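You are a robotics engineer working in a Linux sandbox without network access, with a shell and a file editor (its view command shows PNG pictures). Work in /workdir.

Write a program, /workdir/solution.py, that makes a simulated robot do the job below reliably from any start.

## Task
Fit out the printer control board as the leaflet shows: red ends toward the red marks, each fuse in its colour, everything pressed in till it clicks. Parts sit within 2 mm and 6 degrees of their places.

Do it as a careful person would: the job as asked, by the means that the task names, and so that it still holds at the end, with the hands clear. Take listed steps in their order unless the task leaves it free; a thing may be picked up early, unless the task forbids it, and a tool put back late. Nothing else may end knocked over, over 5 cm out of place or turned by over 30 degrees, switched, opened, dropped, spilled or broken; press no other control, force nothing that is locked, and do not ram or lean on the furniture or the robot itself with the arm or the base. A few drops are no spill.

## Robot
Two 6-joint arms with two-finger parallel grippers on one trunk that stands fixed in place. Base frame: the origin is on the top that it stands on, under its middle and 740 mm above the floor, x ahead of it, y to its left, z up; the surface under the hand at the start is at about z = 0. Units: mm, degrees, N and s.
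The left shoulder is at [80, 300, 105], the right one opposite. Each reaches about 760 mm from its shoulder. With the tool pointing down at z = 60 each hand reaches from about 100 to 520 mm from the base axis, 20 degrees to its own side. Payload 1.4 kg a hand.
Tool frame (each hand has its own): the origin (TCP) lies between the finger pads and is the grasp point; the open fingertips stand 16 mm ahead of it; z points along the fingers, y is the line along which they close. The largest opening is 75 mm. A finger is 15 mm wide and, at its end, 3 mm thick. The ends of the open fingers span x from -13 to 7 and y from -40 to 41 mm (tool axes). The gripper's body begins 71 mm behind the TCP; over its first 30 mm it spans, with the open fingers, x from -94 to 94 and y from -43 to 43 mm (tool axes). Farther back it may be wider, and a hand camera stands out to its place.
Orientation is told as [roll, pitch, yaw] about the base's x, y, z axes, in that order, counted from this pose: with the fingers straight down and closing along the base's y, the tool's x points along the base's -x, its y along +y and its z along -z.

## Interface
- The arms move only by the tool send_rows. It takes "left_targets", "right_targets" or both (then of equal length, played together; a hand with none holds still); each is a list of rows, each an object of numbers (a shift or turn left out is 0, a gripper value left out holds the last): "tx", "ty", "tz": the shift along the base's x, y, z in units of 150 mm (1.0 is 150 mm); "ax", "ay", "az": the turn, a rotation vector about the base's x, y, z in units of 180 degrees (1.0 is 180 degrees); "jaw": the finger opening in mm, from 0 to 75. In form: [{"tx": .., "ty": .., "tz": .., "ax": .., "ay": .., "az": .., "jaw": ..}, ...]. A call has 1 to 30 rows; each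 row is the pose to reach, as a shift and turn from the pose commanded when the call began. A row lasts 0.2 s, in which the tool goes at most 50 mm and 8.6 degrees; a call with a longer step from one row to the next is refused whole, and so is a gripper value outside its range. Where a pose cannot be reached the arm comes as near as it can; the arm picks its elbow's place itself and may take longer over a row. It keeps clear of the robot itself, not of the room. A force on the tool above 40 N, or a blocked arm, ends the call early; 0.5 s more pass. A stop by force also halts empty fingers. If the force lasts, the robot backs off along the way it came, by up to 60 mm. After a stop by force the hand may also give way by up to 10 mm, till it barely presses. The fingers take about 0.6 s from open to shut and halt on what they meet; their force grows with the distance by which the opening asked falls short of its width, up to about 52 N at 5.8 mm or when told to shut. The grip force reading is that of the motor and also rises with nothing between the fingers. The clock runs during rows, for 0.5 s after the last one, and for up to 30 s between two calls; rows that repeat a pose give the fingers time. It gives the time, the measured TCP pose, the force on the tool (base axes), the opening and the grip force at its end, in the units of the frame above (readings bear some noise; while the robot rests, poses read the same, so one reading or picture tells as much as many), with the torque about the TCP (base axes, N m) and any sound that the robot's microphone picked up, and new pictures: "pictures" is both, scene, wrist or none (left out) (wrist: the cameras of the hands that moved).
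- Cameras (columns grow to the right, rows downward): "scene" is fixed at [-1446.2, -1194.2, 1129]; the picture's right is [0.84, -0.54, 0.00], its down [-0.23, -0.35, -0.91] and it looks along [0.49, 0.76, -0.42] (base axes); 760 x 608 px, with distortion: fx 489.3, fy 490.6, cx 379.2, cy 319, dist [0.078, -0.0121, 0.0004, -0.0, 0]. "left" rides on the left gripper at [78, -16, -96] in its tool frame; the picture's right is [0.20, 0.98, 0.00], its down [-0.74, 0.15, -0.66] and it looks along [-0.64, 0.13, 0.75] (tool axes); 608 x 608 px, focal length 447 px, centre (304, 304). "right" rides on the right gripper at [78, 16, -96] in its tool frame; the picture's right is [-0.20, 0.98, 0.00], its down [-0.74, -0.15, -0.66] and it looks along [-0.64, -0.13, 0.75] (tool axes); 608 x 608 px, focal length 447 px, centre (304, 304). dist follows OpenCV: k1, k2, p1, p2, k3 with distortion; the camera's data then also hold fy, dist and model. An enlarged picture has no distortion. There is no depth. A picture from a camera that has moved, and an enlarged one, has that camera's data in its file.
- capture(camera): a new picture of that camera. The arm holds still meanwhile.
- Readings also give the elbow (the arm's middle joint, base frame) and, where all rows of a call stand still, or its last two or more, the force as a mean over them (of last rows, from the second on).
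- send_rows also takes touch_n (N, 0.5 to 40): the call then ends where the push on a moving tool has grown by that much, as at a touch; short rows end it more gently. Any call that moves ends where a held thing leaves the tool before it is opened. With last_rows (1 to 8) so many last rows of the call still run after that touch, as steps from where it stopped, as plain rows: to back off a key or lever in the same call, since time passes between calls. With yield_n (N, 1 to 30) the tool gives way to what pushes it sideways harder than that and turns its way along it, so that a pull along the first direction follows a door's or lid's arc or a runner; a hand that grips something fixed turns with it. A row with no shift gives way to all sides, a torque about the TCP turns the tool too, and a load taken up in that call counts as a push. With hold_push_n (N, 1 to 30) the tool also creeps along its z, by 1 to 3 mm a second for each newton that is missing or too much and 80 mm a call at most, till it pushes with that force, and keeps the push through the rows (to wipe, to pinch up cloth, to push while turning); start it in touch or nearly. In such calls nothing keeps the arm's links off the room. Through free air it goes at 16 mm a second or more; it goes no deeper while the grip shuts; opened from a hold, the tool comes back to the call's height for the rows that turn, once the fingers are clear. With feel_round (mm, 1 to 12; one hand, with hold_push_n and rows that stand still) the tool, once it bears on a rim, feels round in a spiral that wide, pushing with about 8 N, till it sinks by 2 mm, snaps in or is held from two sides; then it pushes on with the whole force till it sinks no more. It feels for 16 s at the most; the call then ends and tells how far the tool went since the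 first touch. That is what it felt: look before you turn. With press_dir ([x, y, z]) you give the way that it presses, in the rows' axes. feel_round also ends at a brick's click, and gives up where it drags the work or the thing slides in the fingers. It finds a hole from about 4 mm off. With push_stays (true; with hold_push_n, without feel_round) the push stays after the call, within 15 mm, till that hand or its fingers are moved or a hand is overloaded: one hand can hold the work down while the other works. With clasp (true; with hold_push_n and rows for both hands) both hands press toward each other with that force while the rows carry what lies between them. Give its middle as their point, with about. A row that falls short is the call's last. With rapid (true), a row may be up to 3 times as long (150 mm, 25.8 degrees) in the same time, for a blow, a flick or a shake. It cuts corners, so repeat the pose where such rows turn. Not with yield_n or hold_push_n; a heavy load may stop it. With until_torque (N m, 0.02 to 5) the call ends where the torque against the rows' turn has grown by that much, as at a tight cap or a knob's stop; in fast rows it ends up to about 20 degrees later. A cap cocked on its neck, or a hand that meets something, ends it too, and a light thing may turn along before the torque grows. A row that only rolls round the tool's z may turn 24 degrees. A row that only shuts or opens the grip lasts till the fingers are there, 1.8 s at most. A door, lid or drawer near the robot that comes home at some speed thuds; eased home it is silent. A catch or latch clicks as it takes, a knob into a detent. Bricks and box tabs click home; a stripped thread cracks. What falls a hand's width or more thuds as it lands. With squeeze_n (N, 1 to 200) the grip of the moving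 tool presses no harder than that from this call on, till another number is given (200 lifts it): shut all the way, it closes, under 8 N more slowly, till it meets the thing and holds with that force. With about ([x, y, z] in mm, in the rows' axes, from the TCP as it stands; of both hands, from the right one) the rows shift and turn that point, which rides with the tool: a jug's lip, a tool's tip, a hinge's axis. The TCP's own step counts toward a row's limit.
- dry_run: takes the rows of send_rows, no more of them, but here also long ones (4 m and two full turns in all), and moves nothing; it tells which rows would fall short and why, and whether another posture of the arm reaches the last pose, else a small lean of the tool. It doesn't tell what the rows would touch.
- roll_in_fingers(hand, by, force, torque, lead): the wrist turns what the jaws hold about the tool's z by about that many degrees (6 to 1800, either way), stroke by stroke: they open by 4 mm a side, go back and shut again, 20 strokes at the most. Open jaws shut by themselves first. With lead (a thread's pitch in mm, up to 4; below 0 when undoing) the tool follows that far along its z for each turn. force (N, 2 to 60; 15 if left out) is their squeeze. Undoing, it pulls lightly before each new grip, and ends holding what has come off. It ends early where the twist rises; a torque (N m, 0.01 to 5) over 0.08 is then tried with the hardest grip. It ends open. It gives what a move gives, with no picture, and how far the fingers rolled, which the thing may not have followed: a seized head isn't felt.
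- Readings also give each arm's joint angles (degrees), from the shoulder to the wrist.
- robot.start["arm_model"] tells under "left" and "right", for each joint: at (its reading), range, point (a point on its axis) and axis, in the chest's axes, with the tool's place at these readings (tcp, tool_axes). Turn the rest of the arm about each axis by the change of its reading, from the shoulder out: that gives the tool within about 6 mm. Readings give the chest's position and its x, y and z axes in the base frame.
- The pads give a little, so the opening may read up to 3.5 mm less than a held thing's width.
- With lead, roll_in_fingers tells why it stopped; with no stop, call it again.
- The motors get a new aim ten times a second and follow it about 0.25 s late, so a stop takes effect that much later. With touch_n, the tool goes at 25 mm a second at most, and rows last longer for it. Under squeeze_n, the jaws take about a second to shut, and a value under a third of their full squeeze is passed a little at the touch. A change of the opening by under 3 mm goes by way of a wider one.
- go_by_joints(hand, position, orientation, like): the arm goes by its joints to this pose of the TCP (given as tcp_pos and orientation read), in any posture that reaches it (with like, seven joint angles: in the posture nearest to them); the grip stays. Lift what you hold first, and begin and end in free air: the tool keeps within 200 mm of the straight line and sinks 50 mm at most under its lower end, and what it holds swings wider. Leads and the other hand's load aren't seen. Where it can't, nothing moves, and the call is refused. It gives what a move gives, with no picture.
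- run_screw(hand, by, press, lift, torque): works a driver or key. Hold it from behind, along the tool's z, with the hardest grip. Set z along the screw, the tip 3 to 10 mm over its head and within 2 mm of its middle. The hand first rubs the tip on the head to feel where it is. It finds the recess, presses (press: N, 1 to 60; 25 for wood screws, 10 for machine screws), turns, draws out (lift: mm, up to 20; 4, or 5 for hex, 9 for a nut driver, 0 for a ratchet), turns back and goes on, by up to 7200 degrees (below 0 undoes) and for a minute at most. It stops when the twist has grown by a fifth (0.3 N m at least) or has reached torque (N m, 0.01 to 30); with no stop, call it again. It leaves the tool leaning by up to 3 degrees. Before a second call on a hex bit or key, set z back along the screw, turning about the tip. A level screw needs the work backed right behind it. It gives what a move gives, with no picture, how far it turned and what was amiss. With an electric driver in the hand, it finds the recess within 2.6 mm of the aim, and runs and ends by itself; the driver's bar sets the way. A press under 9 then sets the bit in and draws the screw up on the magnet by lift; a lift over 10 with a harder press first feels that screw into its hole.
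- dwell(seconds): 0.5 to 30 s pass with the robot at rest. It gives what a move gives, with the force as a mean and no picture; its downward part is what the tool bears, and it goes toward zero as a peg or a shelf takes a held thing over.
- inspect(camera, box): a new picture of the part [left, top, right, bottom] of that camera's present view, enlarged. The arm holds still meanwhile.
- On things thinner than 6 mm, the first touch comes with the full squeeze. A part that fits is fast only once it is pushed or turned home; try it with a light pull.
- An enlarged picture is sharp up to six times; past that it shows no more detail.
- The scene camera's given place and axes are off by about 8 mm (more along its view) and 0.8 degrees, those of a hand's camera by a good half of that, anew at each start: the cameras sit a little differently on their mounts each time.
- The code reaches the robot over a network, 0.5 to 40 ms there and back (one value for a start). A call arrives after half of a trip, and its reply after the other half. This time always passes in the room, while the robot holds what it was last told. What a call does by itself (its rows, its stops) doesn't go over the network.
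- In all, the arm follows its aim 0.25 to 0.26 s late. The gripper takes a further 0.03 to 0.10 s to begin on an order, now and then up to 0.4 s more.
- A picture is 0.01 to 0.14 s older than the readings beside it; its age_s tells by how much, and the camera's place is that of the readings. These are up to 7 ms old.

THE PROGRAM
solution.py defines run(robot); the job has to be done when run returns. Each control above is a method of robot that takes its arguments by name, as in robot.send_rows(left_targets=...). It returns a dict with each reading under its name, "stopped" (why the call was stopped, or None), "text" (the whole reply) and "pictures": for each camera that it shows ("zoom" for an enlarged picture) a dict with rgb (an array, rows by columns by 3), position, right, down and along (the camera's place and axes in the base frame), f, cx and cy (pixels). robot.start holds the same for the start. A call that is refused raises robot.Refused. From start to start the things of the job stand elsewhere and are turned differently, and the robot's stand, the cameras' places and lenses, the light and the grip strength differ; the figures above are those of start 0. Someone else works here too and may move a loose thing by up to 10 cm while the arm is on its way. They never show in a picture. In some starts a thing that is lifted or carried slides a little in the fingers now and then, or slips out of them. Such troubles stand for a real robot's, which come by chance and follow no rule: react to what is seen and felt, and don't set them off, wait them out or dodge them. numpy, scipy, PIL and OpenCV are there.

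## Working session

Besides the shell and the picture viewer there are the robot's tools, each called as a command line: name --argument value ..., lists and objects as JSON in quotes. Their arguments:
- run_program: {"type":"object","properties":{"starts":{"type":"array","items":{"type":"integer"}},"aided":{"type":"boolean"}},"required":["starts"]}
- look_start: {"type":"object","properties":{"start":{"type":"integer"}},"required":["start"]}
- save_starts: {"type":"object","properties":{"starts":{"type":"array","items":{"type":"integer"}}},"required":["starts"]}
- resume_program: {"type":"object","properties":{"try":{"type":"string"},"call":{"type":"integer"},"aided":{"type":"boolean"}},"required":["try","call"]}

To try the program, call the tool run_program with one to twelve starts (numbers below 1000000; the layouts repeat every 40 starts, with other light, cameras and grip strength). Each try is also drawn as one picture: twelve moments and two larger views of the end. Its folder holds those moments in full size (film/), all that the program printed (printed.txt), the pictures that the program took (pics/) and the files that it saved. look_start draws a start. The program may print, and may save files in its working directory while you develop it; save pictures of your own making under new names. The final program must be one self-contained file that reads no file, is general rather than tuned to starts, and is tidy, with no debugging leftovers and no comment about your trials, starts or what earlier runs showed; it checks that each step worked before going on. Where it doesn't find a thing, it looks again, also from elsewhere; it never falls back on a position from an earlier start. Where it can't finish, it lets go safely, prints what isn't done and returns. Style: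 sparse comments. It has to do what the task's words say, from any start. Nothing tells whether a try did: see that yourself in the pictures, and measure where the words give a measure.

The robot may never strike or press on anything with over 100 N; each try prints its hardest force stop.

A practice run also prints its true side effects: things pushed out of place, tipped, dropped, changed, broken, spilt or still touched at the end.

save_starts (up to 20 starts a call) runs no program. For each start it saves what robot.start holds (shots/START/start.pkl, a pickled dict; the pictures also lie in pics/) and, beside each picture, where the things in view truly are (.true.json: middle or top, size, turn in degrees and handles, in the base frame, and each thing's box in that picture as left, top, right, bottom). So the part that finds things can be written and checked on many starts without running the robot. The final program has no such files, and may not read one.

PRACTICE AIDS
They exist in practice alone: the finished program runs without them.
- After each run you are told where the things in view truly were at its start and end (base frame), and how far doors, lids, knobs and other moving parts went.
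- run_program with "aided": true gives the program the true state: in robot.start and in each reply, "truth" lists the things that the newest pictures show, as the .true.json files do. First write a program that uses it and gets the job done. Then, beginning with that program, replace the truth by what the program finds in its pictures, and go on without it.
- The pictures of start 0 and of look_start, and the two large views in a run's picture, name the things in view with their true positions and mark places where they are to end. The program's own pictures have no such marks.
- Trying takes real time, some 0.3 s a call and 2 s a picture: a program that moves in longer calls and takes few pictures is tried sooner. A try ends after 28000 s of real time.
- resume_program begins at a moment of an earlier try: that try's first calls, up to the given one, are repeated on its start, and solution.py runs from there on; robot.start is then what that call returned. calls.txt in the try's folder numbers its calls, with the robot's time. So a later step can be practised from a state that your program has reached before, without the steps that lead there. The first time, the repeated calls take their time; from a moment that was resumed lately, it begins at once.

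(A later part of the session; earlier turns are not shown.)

View /workdir/runs/050_start434/film.png

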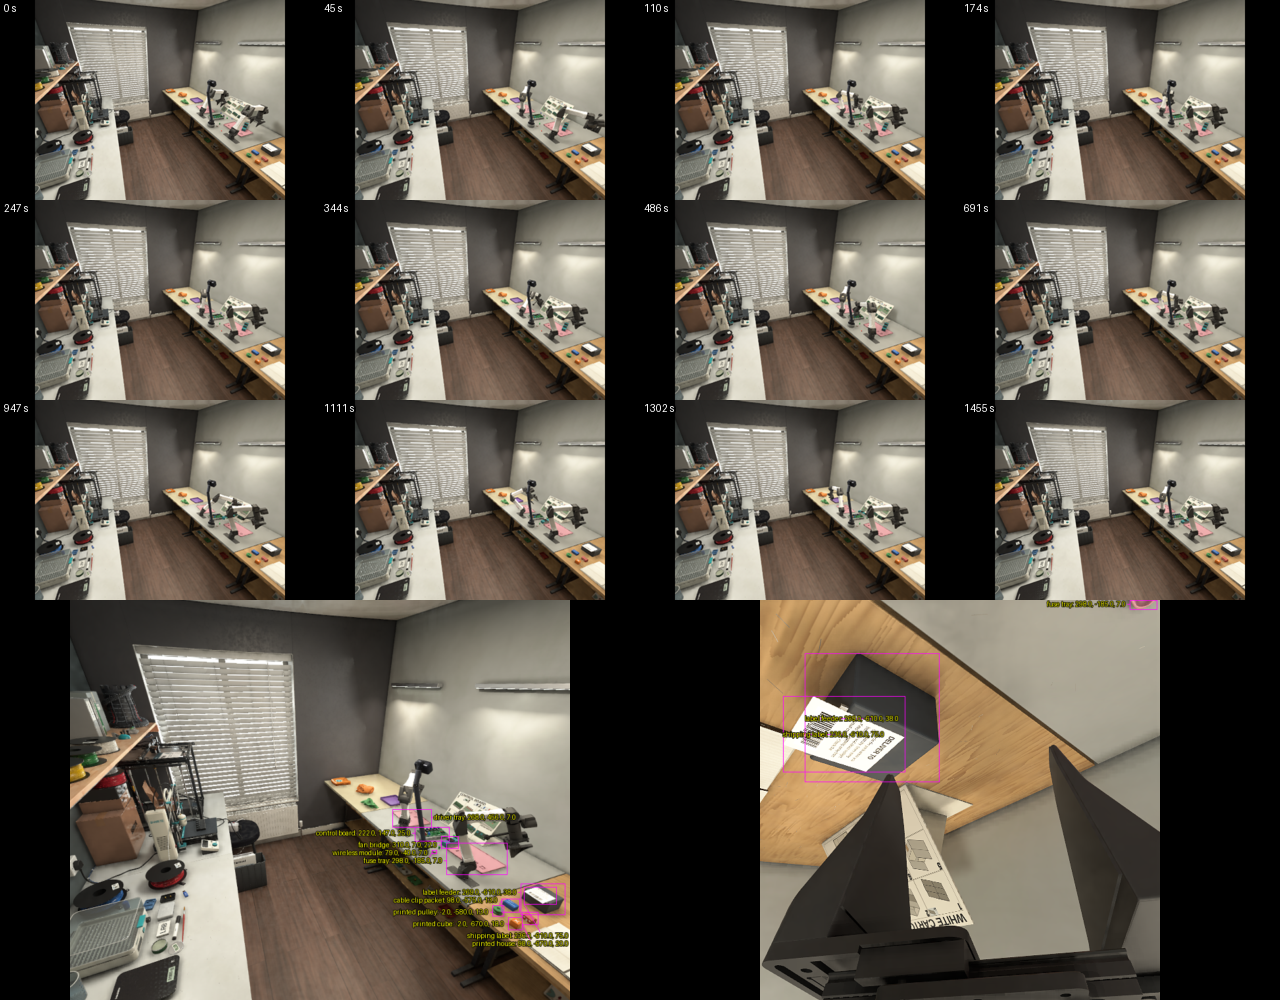

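```bash
cd /workdir; ls runs/050_start434; head -5 runs/050_start434/calls.txt | cut -c1-300; grep -n -i "click\|snap\|thud\|stop" runs/050_start434/calls.txt | cut -c1-200 | head -60; ls runs/050_start434/pics | head; cat dev/mk.sh; cat dev/mont.py
```

```text
calls.txt
film
film.png
pics
printed.txt
solution.py
1 2.3 s send_rows
2 4.2 s send_rows
3 6.9 s send_rows
4 7.0 s capture
5 7.9 s send_rows
000_left.json
000_left.png
000_right.json
000_right.png
000_scene.json
000_scene.png
005_left.json
005_left.png
007_left.json
007_left.png
#!/bin/bash
# usage: mk.sh [extra files] -> solution.py with logging;  mk.sh final -> without
cd /workdir
if [ "$1" = final ]; then cat src/[a-z]_*.py | grep -v '#dbg' > solution.py; else cat src/[a-z]_*.py dev/dbg.py "$@" > solution.py; fi
python -c "import ast;ast.parse(open('solution.py').read())"
import sys, cv2, numpy as np
def mont(files,out,cols=3,size=None,flip=False):
    ims=[cv2.imread(f) if isinstance(f,str) else f for f in files]
    if size: ims=[cv2.resize(i,(size,int(size*i.shape[0]/i.shape[1])),interpolation=cv2.INTER_AREA) for i in ims]
    if flip: ims=[i[::-1,::-1].copy() for i in ims]
    h=max(i.shape[0] for i in ims); w=max(i.shape[1] for i in ims)
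    rows=(len(ims)+cols-1)//cols
    M=np.zeros((rows*h,cols*w,3),np.uint8)
    for k,i in enumerate(ims):
        r,c=divmod(k,cols); M[r*h:r*h+i.shape[0],c*w:c*w+i.shape[1]]=i
        if isinstance(files[k],str): cv2.putText(M,files[k].split('/')[-1][:-4],(c*w+3,r*h+14),0,0.45,(0,255,255),1)
    cv2.imwrite(out,M)
if __name__=='__main__':
    a=sys.argv[1:]
    mont(a[4:],a[0],int(a[1]),int(a[2]),a[3]=='1')
```

```bash
cd /workdir; wc -l src/*.py dev/src/*.py 2>/dev/null; cat src/j_job.py 2>/dev/null || cat dev/src/j_job.py
```

```text
    80 src/a_geom.py
   242 src/b_fit.py
    54 src/c_parts.py
   104 src/d_kin.py
   216 src/e_arm.py
   236 src/f_find.py
   175 src/g_grip.py
   140 src/h_world.py
   281 src/i_plan.py
   649 src/j_job.py
  2177 total


# ---------------------------------------------------------------- the job

SURVEY = np.array([[-15, -15, 105, 85, 45, 70], [-15, 0, 90, 85, 45, 70], [15, 15, 60, 85, 62, 110],
                   [30, -45, 105, 85, 75, 110], [-45, -30, 120, 55, 45, 110], [-60, 0, 90, 70, 45, 110],
                   [-60, -30, 90, 85, 75, 110], [-75, -30, 120, 85, 75, 110], [0, -45, 120, 85, 135, -110],
                   [0, 0, 90, 85, 135, -110]], float)
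Held = namedtuple("Held", "kind grip T")


class Setback(Exception):
    """A step that didn't work out."""


TROUBLES = (Setback, ArithmeticError, LookupError, ValueError, cv2.error)


def insist(worked, trouble):
    if not worked:
        raise Setback(trouble)


def hover(arm, T):
    """The joint readings for a pose well above and behind a working pose."""
    way = Z - T[:3, 2]
    for height in np.linspace(max(45, 105 - T[2, 3]), 20, 5):
        q, margin = arm.solve(eased(arm, shifted(T, way * height / max(way[2], 1))))
        if margin > 1:
            break
    return q.clip(LOW + 1, HIGH - 1)


def squared(arm, T, grip):
    """A part's pose in the tool frame, squared up and centred as shut fingers leave it."""
    middle = apply(T @ grip, 12 * Z)
    return shifted(turned(T, turn_onto(T[:3, :3] @ grip[:3, 1], Y), middle), (np.median(arm.middles) - middle[1]) * Y)


def close_up(arm, kind, T, slack):
    return arm.look() if kind.large else arm.zoom(apply(T, kind.shape.centre), kind.shape.radius + slack)


class Job:
    def __init__(self, robot):
        self.arms = [Arm(robot, "left"), Arm(robot, "right")]
        self.kinds, self.world = make_kinds(), World()
        self.sought, self.lost, self.tried, self.steps = None, [], [], []

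    def other(self, arm):
        return self.arms[arm is self.arms[0]]

    # ------------------------------------------------------------ getting about

    def travel(self, arm, q, opening=None, alone=True):
        other = self.other(arm)
        if alone:
            self.park(other)
        solids = self.world.solids() + body(other, other.angles)
        stops, lack = find_way(arm, arm.angles, q, solids, max(arm.opening, opening or 0))
        log("way", len(stops), lack) if lack > 1 else 0  #dbg
        insist(lack < 16, "there is no clear way for the arm")
        insist(arm.swing(stops, jaw=opening), "the arm was stopped on its way")

    def park(self, arm):
        if np.abs(arm.angles - PARK).max() > 5:
            self.travel(arm, PARK, alone=False)

    def face(self, point, distance, earlier):
        """Turn a camera on a point, from another side than the earlier ones. Gives its arm."""
        solids, options = self.world.solids(), []
        for scale in (1, 1.3, 0.75, 1.7):
            for arm in self.arms:
                q, ways = viewpoints(arm, point, scale * distance, solids)
                cost = np.abs(q - arm.angles).max(1) / 120 + 4 * np.abs(ways[:, 2] + 0.87) + 3 * bool(arm.held)
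                cost += (np.abs(self.other(arm).angles - PARK).max() > 5) + 0.1 * np.maximum(q[:, 1] - 40, 0)
                cost += sum(4 * ramp(ways @ way, 0.6, 1) for way in earlier)
                options += [(c, arm, *rest) for c, *rest in zip(cost, q, ways)]
            if options:
                _, arm, q, way = min(options, key=lambda option: option[0])
                self.travel(arm, q, None if arm.held else 75)
                earlier.append(way)
                return arm
        return None

    def picture(self, arm):
        """A wide picture, without what the hand holds."""
        pic = arm.look()
        if arm.held:
            pic.hide(arm.held.kind.shape, arm.T @ arm.held.T)
        return pic

    # ------------------------------------------------------------ finding things

    def survey(self):
        pics = []
        for arm in self.arms:
            for q in SURVEY:
                insist(arm.swing([q], jaw=75), "the arm was stopped while looking round")
                pics.append(arm.look())
            insist(arm.swing([PARK]), "the arm was stopped while looking round")
        return pics

    def get_bearings(self):
        world = self.world
        for arm in self.arms:
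            arm.swing([PARK])
        pics = self.survey()
        for arm in self.arms:
            own = [pic for pic in pics if pic.arm is arm]
            arm.balance = white_balance(own)
            arm.seat = find_mount(own, arm.seat, arm.opening)
            arm.adjust(np.zeros(9))
        board = spot_board(pics, 4)
        insist(board is not None, "the board isn't to be seen")
        world.board, world.leaflet, world.trays = level(board), spot_leaflet(pics), spot_trays(pics)
        log("rough board", world.board[:2, 3], heading(world.board), "leaflet", world.leaflet[:2, 3])  #dbg
        first = world.board
        for _ in range(3):
            world.board, misses = calibrate(self.arms, self.board_views(), world.board)
            log("calibrated", world.board[:2, 3], heading(world.board), misses, *(a.errors for a in self.arms))  #dbg
            if misses.max() < 4:
                break
            self.find_board()
        self.take_stock(pics if gap(first, world.board)[0] < 30 else None)

    def board_views(self):
        """Sights of the board from widely different postures of both arms."""
        world, views = self.world, []
        for arm in self.arms:
            visited, board = [], None
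            for _ in range(6):
                centre = apply(world.board, PCB * Z)
                q = np.vstack([viewpoints(arm, centre, far, world.solids(), 38)[0] for far in (230, 300)])
                if not len(q):
                    break
                apart = np.linalg.norm((q[:, None] - (visited or [q.mean(0)])) * [2, 1, 1, 1, 1, 0.5], axis=2)
                visited.append(q[apart.min(1).argmax()])
                self.travel(arm, visited[-1], 75)
                pic = arm.look()
                board = spot_board([pic], 4)
                if board is not None:
                    T, spread, _ = refined(BOARD, pic, board, (1.5, 1.2, 1), 20, 10)
                    log("view", arm.name, visited[-1], T[:3, 3], heading(T), _)  #dbg
                    views.append((pic, pic.back @ T, spread))
                    if gap(level(T), world.board)[0] > 35:
                        world.board = level(T)
                pic.trim()
        insist(len(views) > 3, "the board isn't to be seen")
        return views

    def find_board(self):
        """Look for the board where it was, and then round about."""
        world, earlier = self.world, []
        start = aim = apply(world.board, PCB * Z)
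        for turn in range(0, 720, 90):
            arm = self.face(aim, 300, earlier)
            if arm:
                pic = self.picture(arm)
                sight = self.board_in([pic])
                if sight.found > 0.72:
                    world.board = level(sight.T)
                    return
                board = spot_board([pic], shape=world.shape)
                log("find board", aim, None if board is None else board[:3, 3])  #dbg
                if board is not None:
                    world.board, aimed, aim = level(board), aim, apply(level(board), PCB * Z)
                    if np.linalg.norm(aim - aimed) < 10:
                        return
                    continue
            aim = start + rot(turn * Z) @ (90 * X)
        raise Setback("the board isn't to be seen")

    def take_stock(self, pics=None):
        """Find all loose parts afresh."""
        if pics is None:
            for arm in self.arms:
                self.park(arm)
            pics = self.survey()
        world = self.world
        world.leaflet, world.trays, world.things = spot_leaflet(pics), spot_trays(pics), []
        world.note(pics)
        log("leaflet", world.leaflet[:2, 3], heading(world.leaflet), "trays", [T[:2, 3] for T in world.trays])  #dbg
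        self.identify_all()

    def search(self, point):
        """Look round a point for things that aren't known."""
        earlier, pics = [], []
        for _ in range(2):
            arm = self.face(point, 320, earlier)
            pics += [self.picture(arm)] if arm else []
        self.world.note(pics)
        self.identify_all()

    def identify_all(self):
        world = self.world
        log("candidates", [(t.point[:2].round(), t.colours) for t in world.things if not t.kind])  #dbg
        while unknown := [thing for thing in world.things if not thing.kind]:
            thing = max(unknown, key=lambda t: (TEAL in t.colours, t.point[1]))
            self.identify(thing)
            log("identified", thing.point, thing.kind and (thing.kind.name, thing.sight.T[2, :3], heading(thing.sight.T), thing.sight.found))  #dbg
            world.sift(thing)

    def identify(self, thing):
        """Tell a thing's kind and pose from close by, from up to three sides."""
        world = self.world
        kinds = [kind for kind in self.kinds if kind.colour in thing.colours and world.free_seats(kind)]
        large, earlier, best = TEAL in thing.colours, [], None
        for _ in range(3 * bool(kinds)):
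            arm = self.face(thing.point, 320 if large else 190, earlier)
            if not arm:
                break
            pic = arm.look() if large else arm.zoom(thing.point, 38)
            point = nearest_patch(pic, thing.point, thing.colours, world.known())
            if point is None:
                break
            if abs(rim(world.trays, point)[0]) < 50 and not large:
                wider = arm.zoom(point, 85)
                world.trays = [tray_in(wider, T) for T in world.trays]
            result = recognise(kinds, pic, point, world.floor(point), 45 if large else 13)
            log("recognise", point, result and (result[0].name, result[1].found))  #dbg
            if result and (best is None or result[1].found > best[1].found):
                best, thing.trays = result, world.trays
                thing.seen(*best)
            if best and best[1].found > 0.75:
                break

    def watch(self, arm, thing, slack):
        """Bring the sight of a loose part up to date."""
        kind = thing.kind
        for reach, enough in ((slack, 0.45), (2.5 * slack, 0.75)):
            pic = close_up(arm, kind, thing.sight.T, reach)
            sight, share = follow(pic, kind, thing.sight, reach, self.world.around(thing))
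            there = sight.found > enough + 0.15 * (share < 0.25)
            if there:
                break
        thing.seen_again(sight)
        if there and sight.found < 0.72:
            rival = recognise([kind], pic, thing.point, self.world.floor(thing.point), slack)
            if rival and rival[1].found > sight.found + 0.15:
                far, turn = gap(rival[1].T, sight.T)
                there = far < 45 and (turn < 15 or abs(rival[1].T[2, 2] - sight.T[2, 2]) < 0.2)
                if turn < 15 and there:
                    thing.seen_again(rival[1])
        insist(there, f"the {kind.name} is no longer as it was")

    def close_in(self, arm, thing, goal):
        """Bring the hand to just above a pose, which is told by its height and follows the sight of a part."""
        height = 26 if thing.kind.large else 14
        insist(arm.solve(goal(14))[1] > 0, f"the {thing.kind.name} is out of reach with this grip")
        insist(arm.line(goal(height + 3), touch_n=18), "the hand met something on its way down")
        self.watch(arm, thing, 4)
        arm.settle(goal(height), 1.0)

    # ------------------------------------------------------------ holding

    def grasp(self, arm, kind, g, T):
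        """Shut the fingers on a part."""
        arm.jaws(0)
        if arm.opening > kind.widths[g] + 2 and kind.grips[g, 2, 2] < -0.6:  # the tips have caught a wider step below
            log("regrasp", kind.name, arm.opening, kind.widths[g])  #dbg
            arm.jaws(arm.opening + 5)
            arm.line(shifted(arm.T, 2.2 * T[:3, 2]))
            arm.jaws(0)
        log("grasp", kind.name, arm.opening, kind.widths[g], offset(T @ kind.grips[g], arm.T, 16 * Z))  #dbg
        widest = np.ptp(kind.shape.corners @ kind.grips[g, :3, 1])
        if not max(0.7, kind.widths[g] - 4.5) < arm.opening < widest + 1:
            arm.jaws(max(arm.opening, kind.widths[g]) + 6)
            return False
        arm.held, self.steps = Held(kind, g, squared(arm, inv(arm.T) @ T, kind.grips[g])), []
        return True

    def check_hold(self, arm, pic=None, proof=0.6):
        """Measure how the part sits in the fingers. Tells whether that is much as it was."""
        kind, g, T = arm.held
        insist(arm.opening > 0.7, f"the {kind.name} has slipped out")
        pic = pic or close_up(arm, kind, arm.T @ T, 8)
        prior, axes = arm.T @ squared(arm, T, kind.grips[g]), arm.T[:3, :3]
        askew = max(0.3, abs(arm.opening + 0.9 - kind.widths[g]) / 2)

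        def measured(start, near=prior, slide=2, twist=askew, reaches=kind.reaches):
            spread = doubt(near, (slide, askew, slide), (0.9 + twist, 3 * slide, 0.7 + twist), axes)
            return fit(kind.shape, start, [pic], reaches, near, spread)

        sight = clearest([measured(arm.T @ T, reaches=kind.reaches[-2:]), measured(prior)])
        planned = arm.T @ inv(kind.grips[g])
        for near, twist, doubtful in ((prior, askew, 0.62), (prior, 8, 0.52), (planned, askew, 0.4)):
            if sight.found < doubtful:
                patch = Patch(pic, kind.shape, apply(near, kind.shape.centre), 10)
                tilted = [turned(near, rot(lean * axes[:, 1]), apply(arm.T, 12 * Z)) for lean in range(-60, 61, 10)]
                starts = [patch.slide(start)[2] for start in tilted] + [shifted(near, d * axes[:, 0]) for d in (-4, 4)]
                rival = clearest(measured(start, near, 6, twist) for start in starts)
                colours = patch.slide(rival.T)[0] > 0.95 * patch.slide(sight.T)[0]
                if rival.found > max(sight.found + (0.15 if colours else 0.4), proof):
                    sight = rival
        log("hold", kind.name, arm.opening, offset(inv(T), inv(sight.T) @ arm.T, 16 * Z), sight.found, show=(pic, kind.shape, sight.T))  #dbg
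        if sight.found > 0.4:
            arm.held = Held(kind, g, inv(arm.T) @ sight.T)
        if sight.found > 0.7 and askew < 0.4 and kind.widths[g] > 9:
            arm.middles.append(apply(arm.held.T @ kind.grips[g], 12 * Z)[1])
        far, turn = gap(T, arm.held.T)
        return far < 3.5 and turn < 10

    def release(self, arm, spare):
        held, arm.held = arm.held, None
        arm.jaws(max(held.kind.widths[held.grip], arm.opening + 1) + spare)

    def withdraw(self, arm):
        arm.line(raised(arm.T, 14))
        arm.line(arm.tool(hover(arm, raised(arm.T, -14))))

    # ------------------------------------------------------------ the steps
< truncated lines 324-357 >
...et(goal(0), arm.T, 16 * Z)[:3], arm.stopped)  #dbg
        insist(arm.T[2, 3] - goal(0)[2, 3] < short + 2, "the fingers didn't get round the part")
        if not kind.shallow[g]:
            arm.settle(goal(0), 1.5, 0 * Z)
        insist(self.grasp(arm, kind, g, thing.sight.T), f"the fingers missed the {kind.name}")
        world.things.remove(thing)
        self.tried.pop()
        if not kind.large:
            self.draw_out(arm, thing)
        self.withdraw(arm)

    def draw_out(self, arm, thing):
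        """Slide a part that lies beside a tray well clear of the lip, which it could hook when lifted."""
        outside, way = rim(thing.trays, thing.point - thing.drift)
        spare = outside - ((thing.point - apply(thing.sight.T, thing.kind.shape.corners)) @ way).max()
        if outside > 0 and spare < 10:
            goals = np.array([shifted(arm.T, (wanted - spare) * way + Z) for wanted in (16, 13, 10)])
            free = room(arm, arm.solve(raised(goals, 4))[0], self.world.around(thing), arm.opening) > 0
            insist(arm.settle(goals[free.argmax() if free.any() else -1], 1.5), "the part is stuck beside a tray")
            log("drawn out", outside, spare, free, offset(goals[0], arm.T, 16 * Z)[:3])  #dbg

    def dislodge(self, thing):
        """Drag a part out of a tight spot."""
        kind, solids = thing.kind, self.world.around(thing)
        plan = dragging(self.arms, thing, solids)
        insist(plan, f"no way to take the {kind.name}")
        arm, T, opening, shift = plan
        log("DRAG", kind.name, thing.point, arm.name, T[:3, 2], opening, shift)  #dbg
        first = thing.point

        def goal(height):
            return shifted(T, thing.point - first + height * Z)

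        self.travel(arm, hover(arm, T), opening)
        self.watch(arm, thing, 14)
        self.close_in(arm, thing, goal)
        beyond, short = (0, 4) if opening else (6, 7)
        insist(arm.lower(goal(0), beyond, short), f"the fingers didn't get down to the {kind.name}")
        log("down", offset(goal(0), arm.T, 16 * Z)[:3], arm.stopped)  #dbg
        if opening:
            arm.jaws(0)
            arm.line(shifted(arm.T, shift + 2 * Z), step=5)
            arm.line(shifted(goal(0), shift), step=3, touch_n=8)
            arm.jaws(opening)
        else:
            for _ in range(3):  # the wrist gives, so the tips lag behind
                rest = (shift + (goal(0) - arm.T)[:3, 3]) * [1, 1, 0]
                if rest @ unit(shift) > 5:
                    arm.line(shifted(arm.T, rest), step=3, hold_push_n=3, press_dir=[0, 0, -1])
                    log("drag", (arm.T - goal(0))[:3, 3], arm.force)  #dbg
                    arm.press(1)
                    log("drag", (arm.T - goal(0))[:3, 3], arm.force)  #dbg
        log("dragged", (arm.T - goal(0))[:3, 3], arm.opening, arm.force)  #dbg
        thing.point = thing.point + (arm.T - goal(0))[:3, 3]
        self.recover()

    def carry_on(self, arm):
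        """Take the next step with the part in the hand."""
        self.check_hold(arm)
        routes = Routes(self.world, self.arms, arm.held.kind, self.world.solids(), arm.held, self.steps)
        start = np.full(routes.value.shape, np.inf)
        start[self.arms.index(arm), -1] = 0
        best = routes.best(start)
        if not best:
            self.let_go(arm)
        insist(best, "there was no way on with the part in the hand")
        step, target = routes.steps[best]
        self.steps.append(step)
        log("STEP", step, arm.name, routes.value[best], target if step == "pass" else target[:3, 3])  #dbg
        {"seat": self.seat, "put": self.put, "pass": self.hand_over}[step](arm, target)

    def put(self, arm, T):
        """Set the part down for another grip."""
        kind = arm.held.kind
        self.travel(arm, hover(arm, T @ inv(arm.held.T)))
        self.check_hold(arm)
        goal = T @ inv(arm.held.T)
        insist(arm.solve(goal)[1] > 0 and arm.line(raised(goal, 6), touch_n=18), "the place isn't free")
        arm.line(raised(goal, -9), step=3, touch_n=8)
        log("put", arm.T[2, 3] - goal[2, 3], arm.stopped)  #dbg
        insist(arm.opening > 0.7, f"the {kind.name} has slipped out")
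        T = arm.T @ arm.held.T
        self.release(arm, 8)
        thing = Thing(None, [kind.colour])
        thing.seen(kind, Sight(T, doubt(T, 2, 5), 1.0))
        self.world.things.append(thing)
        self.withdraw(arm)

    def set_aside(self, arm):
        """Put a part that isn't due yet down somewhere else, and see what it has covered."""
        self.check_hold(arm)
        kind, old = arm.held.kind, self.sought
        solids = self.world.solids() + blocks(kind.bounds, old.sight.T, 25)
        places, costs = Routes(self.world, self.arms, kind, solids, arm.held).stations
        cost = np.hstack([c[self.arms.index(arm), :, -1] for c in costs] + [99.0])
        cost += np.linspace(0, 1, len(cost)) + 0.1 * RANDOM.random(len(cost))
        self.put(arm, (places + [old.sight.T])[cost.argmin()])
        self.search(old.point)

    def let_go(self, arm):
        T = lodging(self.world, arm, self.world.solids())
        insist(T is not None, "there is no room to put a part down")
        self.put(arm, T)

    def hand_over(self, giver, g):
        kind, taker = giver.held.kind, self.other(giver)
        grip = kind.grips[g]
        T = meeting(self.world, giver, inv(giver.held.T), taker, grip, self.world.solids())
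        insist(T is not None, f"no place to pass the {kind.name}")
        self.travel(giver, giver.solve(T @ inv(giver.held.T))[0])
        self.travel(taker, taker.solve(T @ grip @ pose(p=-50 * Z))[0], kind.widths[g] + 9, alone=False)
        taken = self.check_hold(giver) and self.take(taker, giver, g)
        if taken:
            self.release(giver, 6)
        leaver = giver if taken else taker
        leaver.line(leaver.T @ pose(p=-50 * Z), step=10)
        self.park(leaver)
        insist(taken, f"the other hand didn't get the {kind.name}")

    def take(self, arm, giver, g):
        """Close in on a part that the other hand holds out, and grip it."""
        kind, T = giver.held.kind, giver.T @ giver.held.T
        sight, grip = Sight(T, doubt(T, 3.5, 1.5), 1.0), kind.grips[g]
        for slack, back, tolerance in ((13, 20, 2.0), (4, 14, 0.8)):
            hand = hand_solids(sight.T @ inv(giver.held.T), giver.opening, giver.opening)
            sight, _ = follow(close_up(arm, kind, sight.T, slack), kind, sight, slack, hand)
            if not (sight.found > 0.4 and arm.settle(sight.T @ grip @ pose(p=-back * Z), tolerance, arm.T[:3, 2])):
                return False
        return (arm.line(sight.T @ grip, step=5, touch_n=10) and arm.settle(sight.T @ grip, 1.2, 0 * Z)
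                and self.grasp(arm, kind, g, sight.T))

    def board_in(self, pics, sight=None, slack=3.0):
        """The board in pictures, near an earlier sight of it or else near where it is taken to be."""
        sight = sight or Sight(self.world.board, np.zeros((6, 6)), 1.0)
        reaches = (6, 4, 3, 2, 1.5, 1) if slack > 2 else (2, 1.5, 1, 0.7)
        spread = sight.spread + doubt(sight.T, slack, slack / 3)
        new = fit(self.world.shape, sight.T, pics, reaches, sight.T, spread)
        log("board", offset(sight.T, new.T, BOARD.centre), new.found, show=(pics[-1], self.world.shape, new.T))  #dbg
        return new

    def seat(self, arm, seat):
        """Press the part into its seat till it clicks."""
        kind, world = arm.held.kind, self.world
        board, shift = Sight(world.board, np.zeros((6, 6)), 1.0), np.zeros(3)

        def goal(height):
            return shifted(board.T @ seat @ inv(arm.held.T), shift + height * Z)

        def take_aim(slack):
            nonlocal board
            pics = [arm.look()] + ([] if kind.large else [close_up(arm, kind, arm.T @ arm.held.T, 14)])
            self.check_hold(arm, pics[-1], 0.85)  # a socket of the part's colour can pass for it
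            for pic in pics:
                pic.hide(kind.shape, arm.T @ arm.held.T)
            sight = self.board_in(pics, board, slack)
            insist(sight.found > 0.45 or kind.large, "the board is no longer where it was")
            board = sight if sight.found > 0.45 else board
            insist(arm.solve(goal(0))[1] > 0, "the seat is out of reach with this grip")

        aside = -60 * np.sign(arm.mount[1, 3]) * Y * kind.large  # so that the camera sees past the part
        self.travel(arm, hover(arm, goal(0) @ pose(p=aside)))
        if not self.check_hold(arm):
            return
        board = self.board_in([self.picture(arm)])
        insist(board.found > 0.55, "the board is no longer where it was")
        world.board = level(board.T)
        if kind.large:
            self.travel(arm, hover(arm, goal(0)))
        insist(arm.line(goal(kind.depth + 6), touch_n=18), "the hand met something on its way down")
        arm.clicked = False
        for attempt, limit in enumerate((2, 5, 0, 7, 3, 0)):
            take_aim(2.5 if attempt else 1.0)
            insist(arm.settle(goal(kind.depth + 2), 0.6), "the hand was stopped over the seat")
            log("aim", offset(goal(kind.depth + 2), arm.T, 16 * Z))  #dbg
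            arm.line(goal(-7), step=4, touch_n=10)
            log("pushed", "click" * arm.clicked, (arm.T - goal(0))[:3, 3], arm.force)  #dbg
            deeper = goal(kind.depth)[2, 3] - arm.T[2, 3]
            if not arm.clicked and (deeper > 2 or attempt > 1):
                arm.press(20, feel_round=4)
                log("felt", "click" * arm.clicked, (arm.T - goal(0))[:3, 3], arm.force)  #dbg
            if arm.clicked:
                break
            # It stands on the rim, so the height tells how far its distance from the camera was misjudged.
            ray = arm.T[:3, :3] @ (arm.held.T - arm.mount)[:3, 3]
            shift = np.clip(deeper - shift[2], -limit, limit) * ray / max(-ray[2], 80)
            arm.line(raised(arm.T, max(goal(kind.depth + 5)[2, 3] - arm.T[2, 3], 5)))
        insist(arm.clicked, f"the {kind.name} doesn't go in")
        arm.press(12)
        log("home", (arm.T - goal(0))[:3, 3], arm.force)  #dbg
        arm.press(1)
        self.release(arm, (kind.gapes - kind.widths)[arm.held.grip] - 3)
        log("let go", arm.opening, arm.force)  #dbg
        world.set_seated(world.seated + [(kind, seat)])
        self.withdraw(arm)
        self.confirm(arm, board, kind, seat)

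    def confirm(self, arm, board, kind, seat):
        """See that a part is in its seat, if need be from elsewhere."""
        world, earlier = self.world, []
        for _ in range(3 * arm.clicked):
            pic = close_up(arm, kind, board.T @ seat, 30)
            T = self.board_in([pic], board, 2.5).T @ seat
            sight = refined(kind.shape, pic, T, kind.reaches[2:], 1.0, 2)
            log("confirm", offset(T, sight.T, kind.shape.centre), sight.found, show=(pic, kind.shape, sight.T))  #dbg
            if sight.found > 0.45 and gap(sight.T, T)[0] < 3 and gap(sight.T, T)[1] < 6:
                return
            self.find_board()
            arm = self.face(apply(world.board @ seat, kind.shape.centre), 300 if kind.large else 190, earlier) or arm
            board = self.board_in([self.picture(arm)])
        world.set_seated(world.seated[:-1])
        self.lost.append((apply(board.T @ seat, kind.shape.centre), kind))
        raise Setback(f"the {kind.name} hasn't stayed in its seat")

    def get_clear(self):
        """Note what has slipped out of the fingers, and lift the hands."""
        for arm in self.arms:
            if arm.held:
                arm.jaws(0)
            if arm.held and arm.opening < 0.7:
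                self.lost.append((apply(arm.T @ arm.held.T, arm.held.kind.shape.centre) * [1, 1, 0], arm.held.kind))
                arm.held = None
            if arm.T[2, 3] < 100:
                self.withdraw(arm)

    def recover(self):
        """Find again what may have moved."""
        world = self.world
        self.get_clear()
        self.find_board()
        if self.sought in world.things:
            world.things.remove(self.sought)
            self.lost.append((self.sought.point, self.sought.kind))
        while self.lost:
            point, kind = self.lost.pop()
            point = np.r_[point[:2], world.floor(point) + 10]
            world.things.append(Thing(point, [kind.colour]))
            self.search(point)

    def prepare(self):
        """Find the board and the parts. Tells whether that worked."""
        for _ in range(3):
            try:
                self.get_bearings()
                return True
            except TROUBLES as trouble:
                log("SETBACK", trouble, [a.stopped for a in self.arms])  #dbg
                crashed(trouble)  #dbg
                print(trouble)
        return False

    def fit_out(self, kind):
        """Seat all parts of a kind. Tells whether that worked."""
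        patience, setbacks, shaken, self.tried = 15 + 3 * len(kind.seats), 0, False, []
        wanted = kind
        for _ in range(25 + 10 * len(kind.seats)):
            if not self.world.free_seats(kind) or patience < 0:
                break
            try:
                if shaken:
                    self.recover()
                shaken = False
                holders = [arm for arm in self.arms if arm.held]
                if holders:
                    wanted = kind
                    (self.carry_on if holders[0].held.kind is kind else self.set_aside)(holders[0])
                elif setbacks < 5 and any(thing.kind is wanted for thing in self.world.things):
                    self.pick(wanted)
                else:
                    patience, setbacks = patience - 3, 0
                    self.take_stock()
                    wanted = self.world.obstacle(kind) or kind
            except TROUBLES as trouble:
                log("SETBACK", trouble, [a.stopped for a in self.arms])  #dbg
                crashed(trouble)  #dbg
                patience, setbacks, shaken = patience - 1, setbacks + 1, True
        return not self.world.free_seats(kind)

    def finish(self):
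        """Put down what is held, and take the hands away."""
        for _ in range(4):
            try:
                self.get_clear()
                for arm in self.arms:
                    if arm.held:
                        self.let_go(arm)
                for arm in self.arms:
                    self.park(arm)
                return
            except TROUBLES as trouble:
                crashed(trouble)  #dbg
                print(trouble)


def run(robot):
    robot = Recorder(robot)  #dbg
    job = Job(robot)
    JOB.append(job)  #dbg
    if job.prepare():
        for kind in job.kinds:
            if not job.fit_out(kind):
                break
        job.finish()
    left = [kind.name for kind in job.kinds for _ in job.world.free_seats(kind)]
    print("Not fitted: " + ", ".join(left) if left else "All parts are fitted.")
```

```bash
cd /workdir; sed -n 318,362p src/j_job.py; ls runs/050_start434/pics/*.png | awk -F/ '{print $NF}' | tr '\n' ' '
```

```text
            failures = [cost for point, cost in self.tried if np.linalg.norm(point - thing.point) < 12]
            costs = picking(self.arms, kind, thing.sight.T, world.around(thing))
            options.append((thing, costs + sum(failures), failures))
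        thing, start, failures = min(options, key=lambda option: option[1].min())
        self.sought = thing
        best = np.isfinite(start.min()) and Routes(world, self.arms, kind, world.solids(thing)).best(start)
        if (not best or len(failures) % 3 == 2) and not kind.large:
            self.tried.append((thing.point, 0))
            self.dislodge(thing)
            return
        insist(best, f"no way to take the {kind.name}")
        arm, g = self.arms[best[0]], best[1]
        self.tried.append((thing.point, 3 * np.outer([a is arm for a in self.arms], kind.alike(g))))
        log("PICK", kind.name, thing.point, arm.name, g, kind.widths[g], start[best], (thing.sight.T @ kind.grips[g])[:3, 2])  #dbg

        def goal(height):
            return raised(thing.sight.T @ kind.grips[g], height)

        planned = goal(0)
        self.travel(arm, hover(arm, planned), kind.gapes[g])
        self.watch(arm, thing, 28 if kind.large else 14)
        if gap(planned, goal(0))[1] > 6 or min(arm.solve(goal(height))[1] for height in (0, 14)) <= 0:
            self.tried.pop()
            return
        self.close_in(arm, thing, goal)
        beyond, short = (5, 7) if kind.shallow[g] else (0, 3.5)
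        insist(arm.lower(goal(0), beyond, short), "the fingers didn't get round the part")
        self.watch(arm, thing, 3)
        log("down", offset(goal(0), arm.T, 16 * Z)[:3], arm.stopped)  #dbg
        insist(arm.T[2, 3] - goal(0)[2, 3] < short + 2, "the fingers didn't get round the part")
        if not kind.shallow[g]:
            arm.settle(goal(0), 1.5, 0 * Z)
        insist(self.grasp(arm, kind, g, thing.sight.T), f"the fingers missed the {kind.name}")
        world.things.remove(thing)
        self.tried.pop()
        if not kind.large:
            self.draw_out(arm, thing)
        self.withdraw(arm)

    def draw_out(self, arm, thing):
        """Slide a part that lies beside a tray well clear of the lip, which it could hook when lifted."""
        outside, way = rim(thing.trays, thing.point - thing.drift)
        spare = outside - ((thing.point - apply(thing.sight.T, thing.kind.shape.corners)) @ way).max()
        if outside > 0 and spare < 10:
            goals = np.array([shifted(arm.T, (wanted - spare) * way + Z) for wanted in (16, 13, 10)])
000_left.png 000_right.png 000_scene.png 005_left.png 007_left.png 009_left.png 011_left.png 014_left.png 016_left.png 018_left.png 020_left.png 024_left.png 026_left.png 030_right.png 032_right.png 035_right.png 037_right.png 039_right.png 042_right.png 044_right.png 046_right.png 050_right.png 052_right.png 057_left.png 061_left.png 065_left.png 068_left.png 070_left.png 073_left.png 077_right.png 081_right.png 083_right.png 086_right.png 088_right.png 090_right.png 093_right.png 096_zoom.png 098_zoom.png 099_zoom.png 102_zoom.png 104_zoom.png 107_zoom.png 109_zoom.png 111_zoom.png 113_zoom.png 116_zoom.png 118_zoom.png 119_zoom.png 121_zoom.png 123_zoom.png 126_zoom.png 129_zoom.png 133_zoom.png 135_zoom.png 137_zoom.png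 141_zoom.png 143_zoom.png 144_left.png 147_left.png 148_zoom.png 159_zoom.png 162_zoom.png 164_zoom.png 167_zoom.png 172_zoom.png 175_zoom.png 176_left.png 178_left.png 179_zoom.png 187_zoom.png 189_zoom.png 192_zoom.png 197_zoom.png 201_zoom.png 203_zoom.png 204_left.png 207_left.png 208_zoom.png 217_zoom.png 219_zoom.png 222_zoom.png 225_zoom.png 229_zoom.png 231_zoom.png 232_left.png 234_left.png 235_zoom.png 247_zoom.png 249_zoom.png 251_zoom.png 264_left.png 266_left.png 268_left.png 271_zoom.png 273_zoom.png 275_zoom.png 278_zoom.png 282_zoom.png 284_zoom.png 285_left.png 287_left.png 288_zoom.png 300_zoom.png 302_zoom.png 304_zoom.png 315_left.png 317_left.png 319_left.png 321_zoom.png 324_zoom.png 326_zoom.png 330_zoom.png 334_zoom.png 337_zoom.png 338_zoom.png 341_zoom.png 356_zoom.png 358_zoom.png 359_right.png 361_right.png 362_zoom.png 367_right.png 368_zoom.png 378_zoom.png 380_zoom.png 382_zoom.png 385_zoom.png 389_zoom.png 394_zoom.png 395_zoom.png 397_zoom.png 404_zoom.png 406_zoom.png 407_left.png 409_left.png 410_zoom.png 417_left.png 418_zoom.png 427_left.png 428_zoom.png 441_left.png 445_right.png 447_right.png 450_zoom.png 452_zoom.png 454_zoom.png 458_zoom.png 461_zoom.png 462_zoom.png 464_left.png 467_right.png 469_right.png 472_zoom.png 475_zoom.png 477_zoom.png 480_zoom.png 483_left.png 485_left.png 487_left.png 489_left.png 491_left.png 493_left.png 496_left.png 498_left.png 501_left.png 503_left.png 506_right.png 508_right.png 510_right.png 512_right.png 514_right.png 516_right.png 518_right.png 520_right.png 524_right.png 526_right.png 529_right.png 532_zoom.png 534_zoom.png 536_zoom.png 538_zoom.png 539_zoom.png 541_zoom.png 543_zoom.png 546_zoom.png 548_right.png 551_right.png 556_right.png 560_right.png 562_right.png 569_right.png 571_right.png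 573_zoom.png 575_zoom.png 578_left.png 580_left.png 582_left.png 584_left.png 587_left.png 589_left.png 591_left.png 593_left.png 596_left.png 598_left.png 601_right.png 603_right.png 605_right.png 607_right.png 609_right.png 611_right.png 613_right.png 615_right.png 618_right.png 621_right.png 624_left.png 626_zoom.png 628_zoom.png 630_zoom.png 631_zoom.png 633_zoom.png 635_zoom.png 638_zoom.png 641_left.png 643_left.png 646_left.png 651_left.png 653_left.png 660_left.png 662_left.png 665_left.png 667_left.png 669_left.png 671_left.png 673_left.png 675_left.png 677_left.png 679_left.png 682_left.png 684_left.png 688_right.png 690_right.png 692_right.png 694_right.png 696_right.png 698_right.png 700_right.png 702_right.png 705_right.png 707_right.png 710_left.png 712_zoom.png 714_zoom.png 716_zoom.png 717_zoom.png 719_zoom.png 722_zoom.png 725_zoom.png 728_left.png 730_left.png 733_left.png 739_left.png 741_left.png 748_left.png 751_right.png 754_left.png 756_left.png 758_left.png 761_left.png 763_left.png 765_left.png 767_left.png 769_left.png 772_left.png 774_left.png 777_right.png 779_right.png 781_right.png 783_right.png 785_right.png 787_right.png 789_right.png 791_right.png 794_right.png 796_right.png 799_right.png 803_zoom.png 805_zoom.png 807_zoom.png 809_zoom.png 810_zoom.png 812_zoom.png 814_zoom.png 817_zoom.png 820_left.png 822_left.png 826_left.png 831_left.png 833_left.png 840_left.png 842_left.png 846_left.png 848_left.png 850_left.png 852_left.png 854_left.png 856_left.png 858_left.png 860_left.png 863_left.png 865_left.png 868_right.png 870_right.png 872_right.png 874_right.png 876_right.png 878_right.png 880_right.png 882_right.png 885_right.png 887_right.png 890_left.png 893_zoom.png 895_zoom.png 897_zoom.png 898_zoom.png 900_zoom.png 902_zoom.png 905_zoom.png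 908_left.png 910_left.png 913_left.png 918_left.png 920_left.png 927_left.png 930_right.png 933_left.png 935_left.png 937_left.png 940_left.png 942_left.png 944_left.png 946_left.png 948_left.png 951_left.png 953_left.png 956_right.png 958_right.png 960_right.png 962_right.png 964_right.png 966_right.png 968_right.png 970_right.png 973_right.png 975_right.png 978_right.png 981_zoom.png 983_zoom.png 985_zoom.png 986_zoom.png 988_zoom.png 991_zoom.png 994_zoom.png 
```

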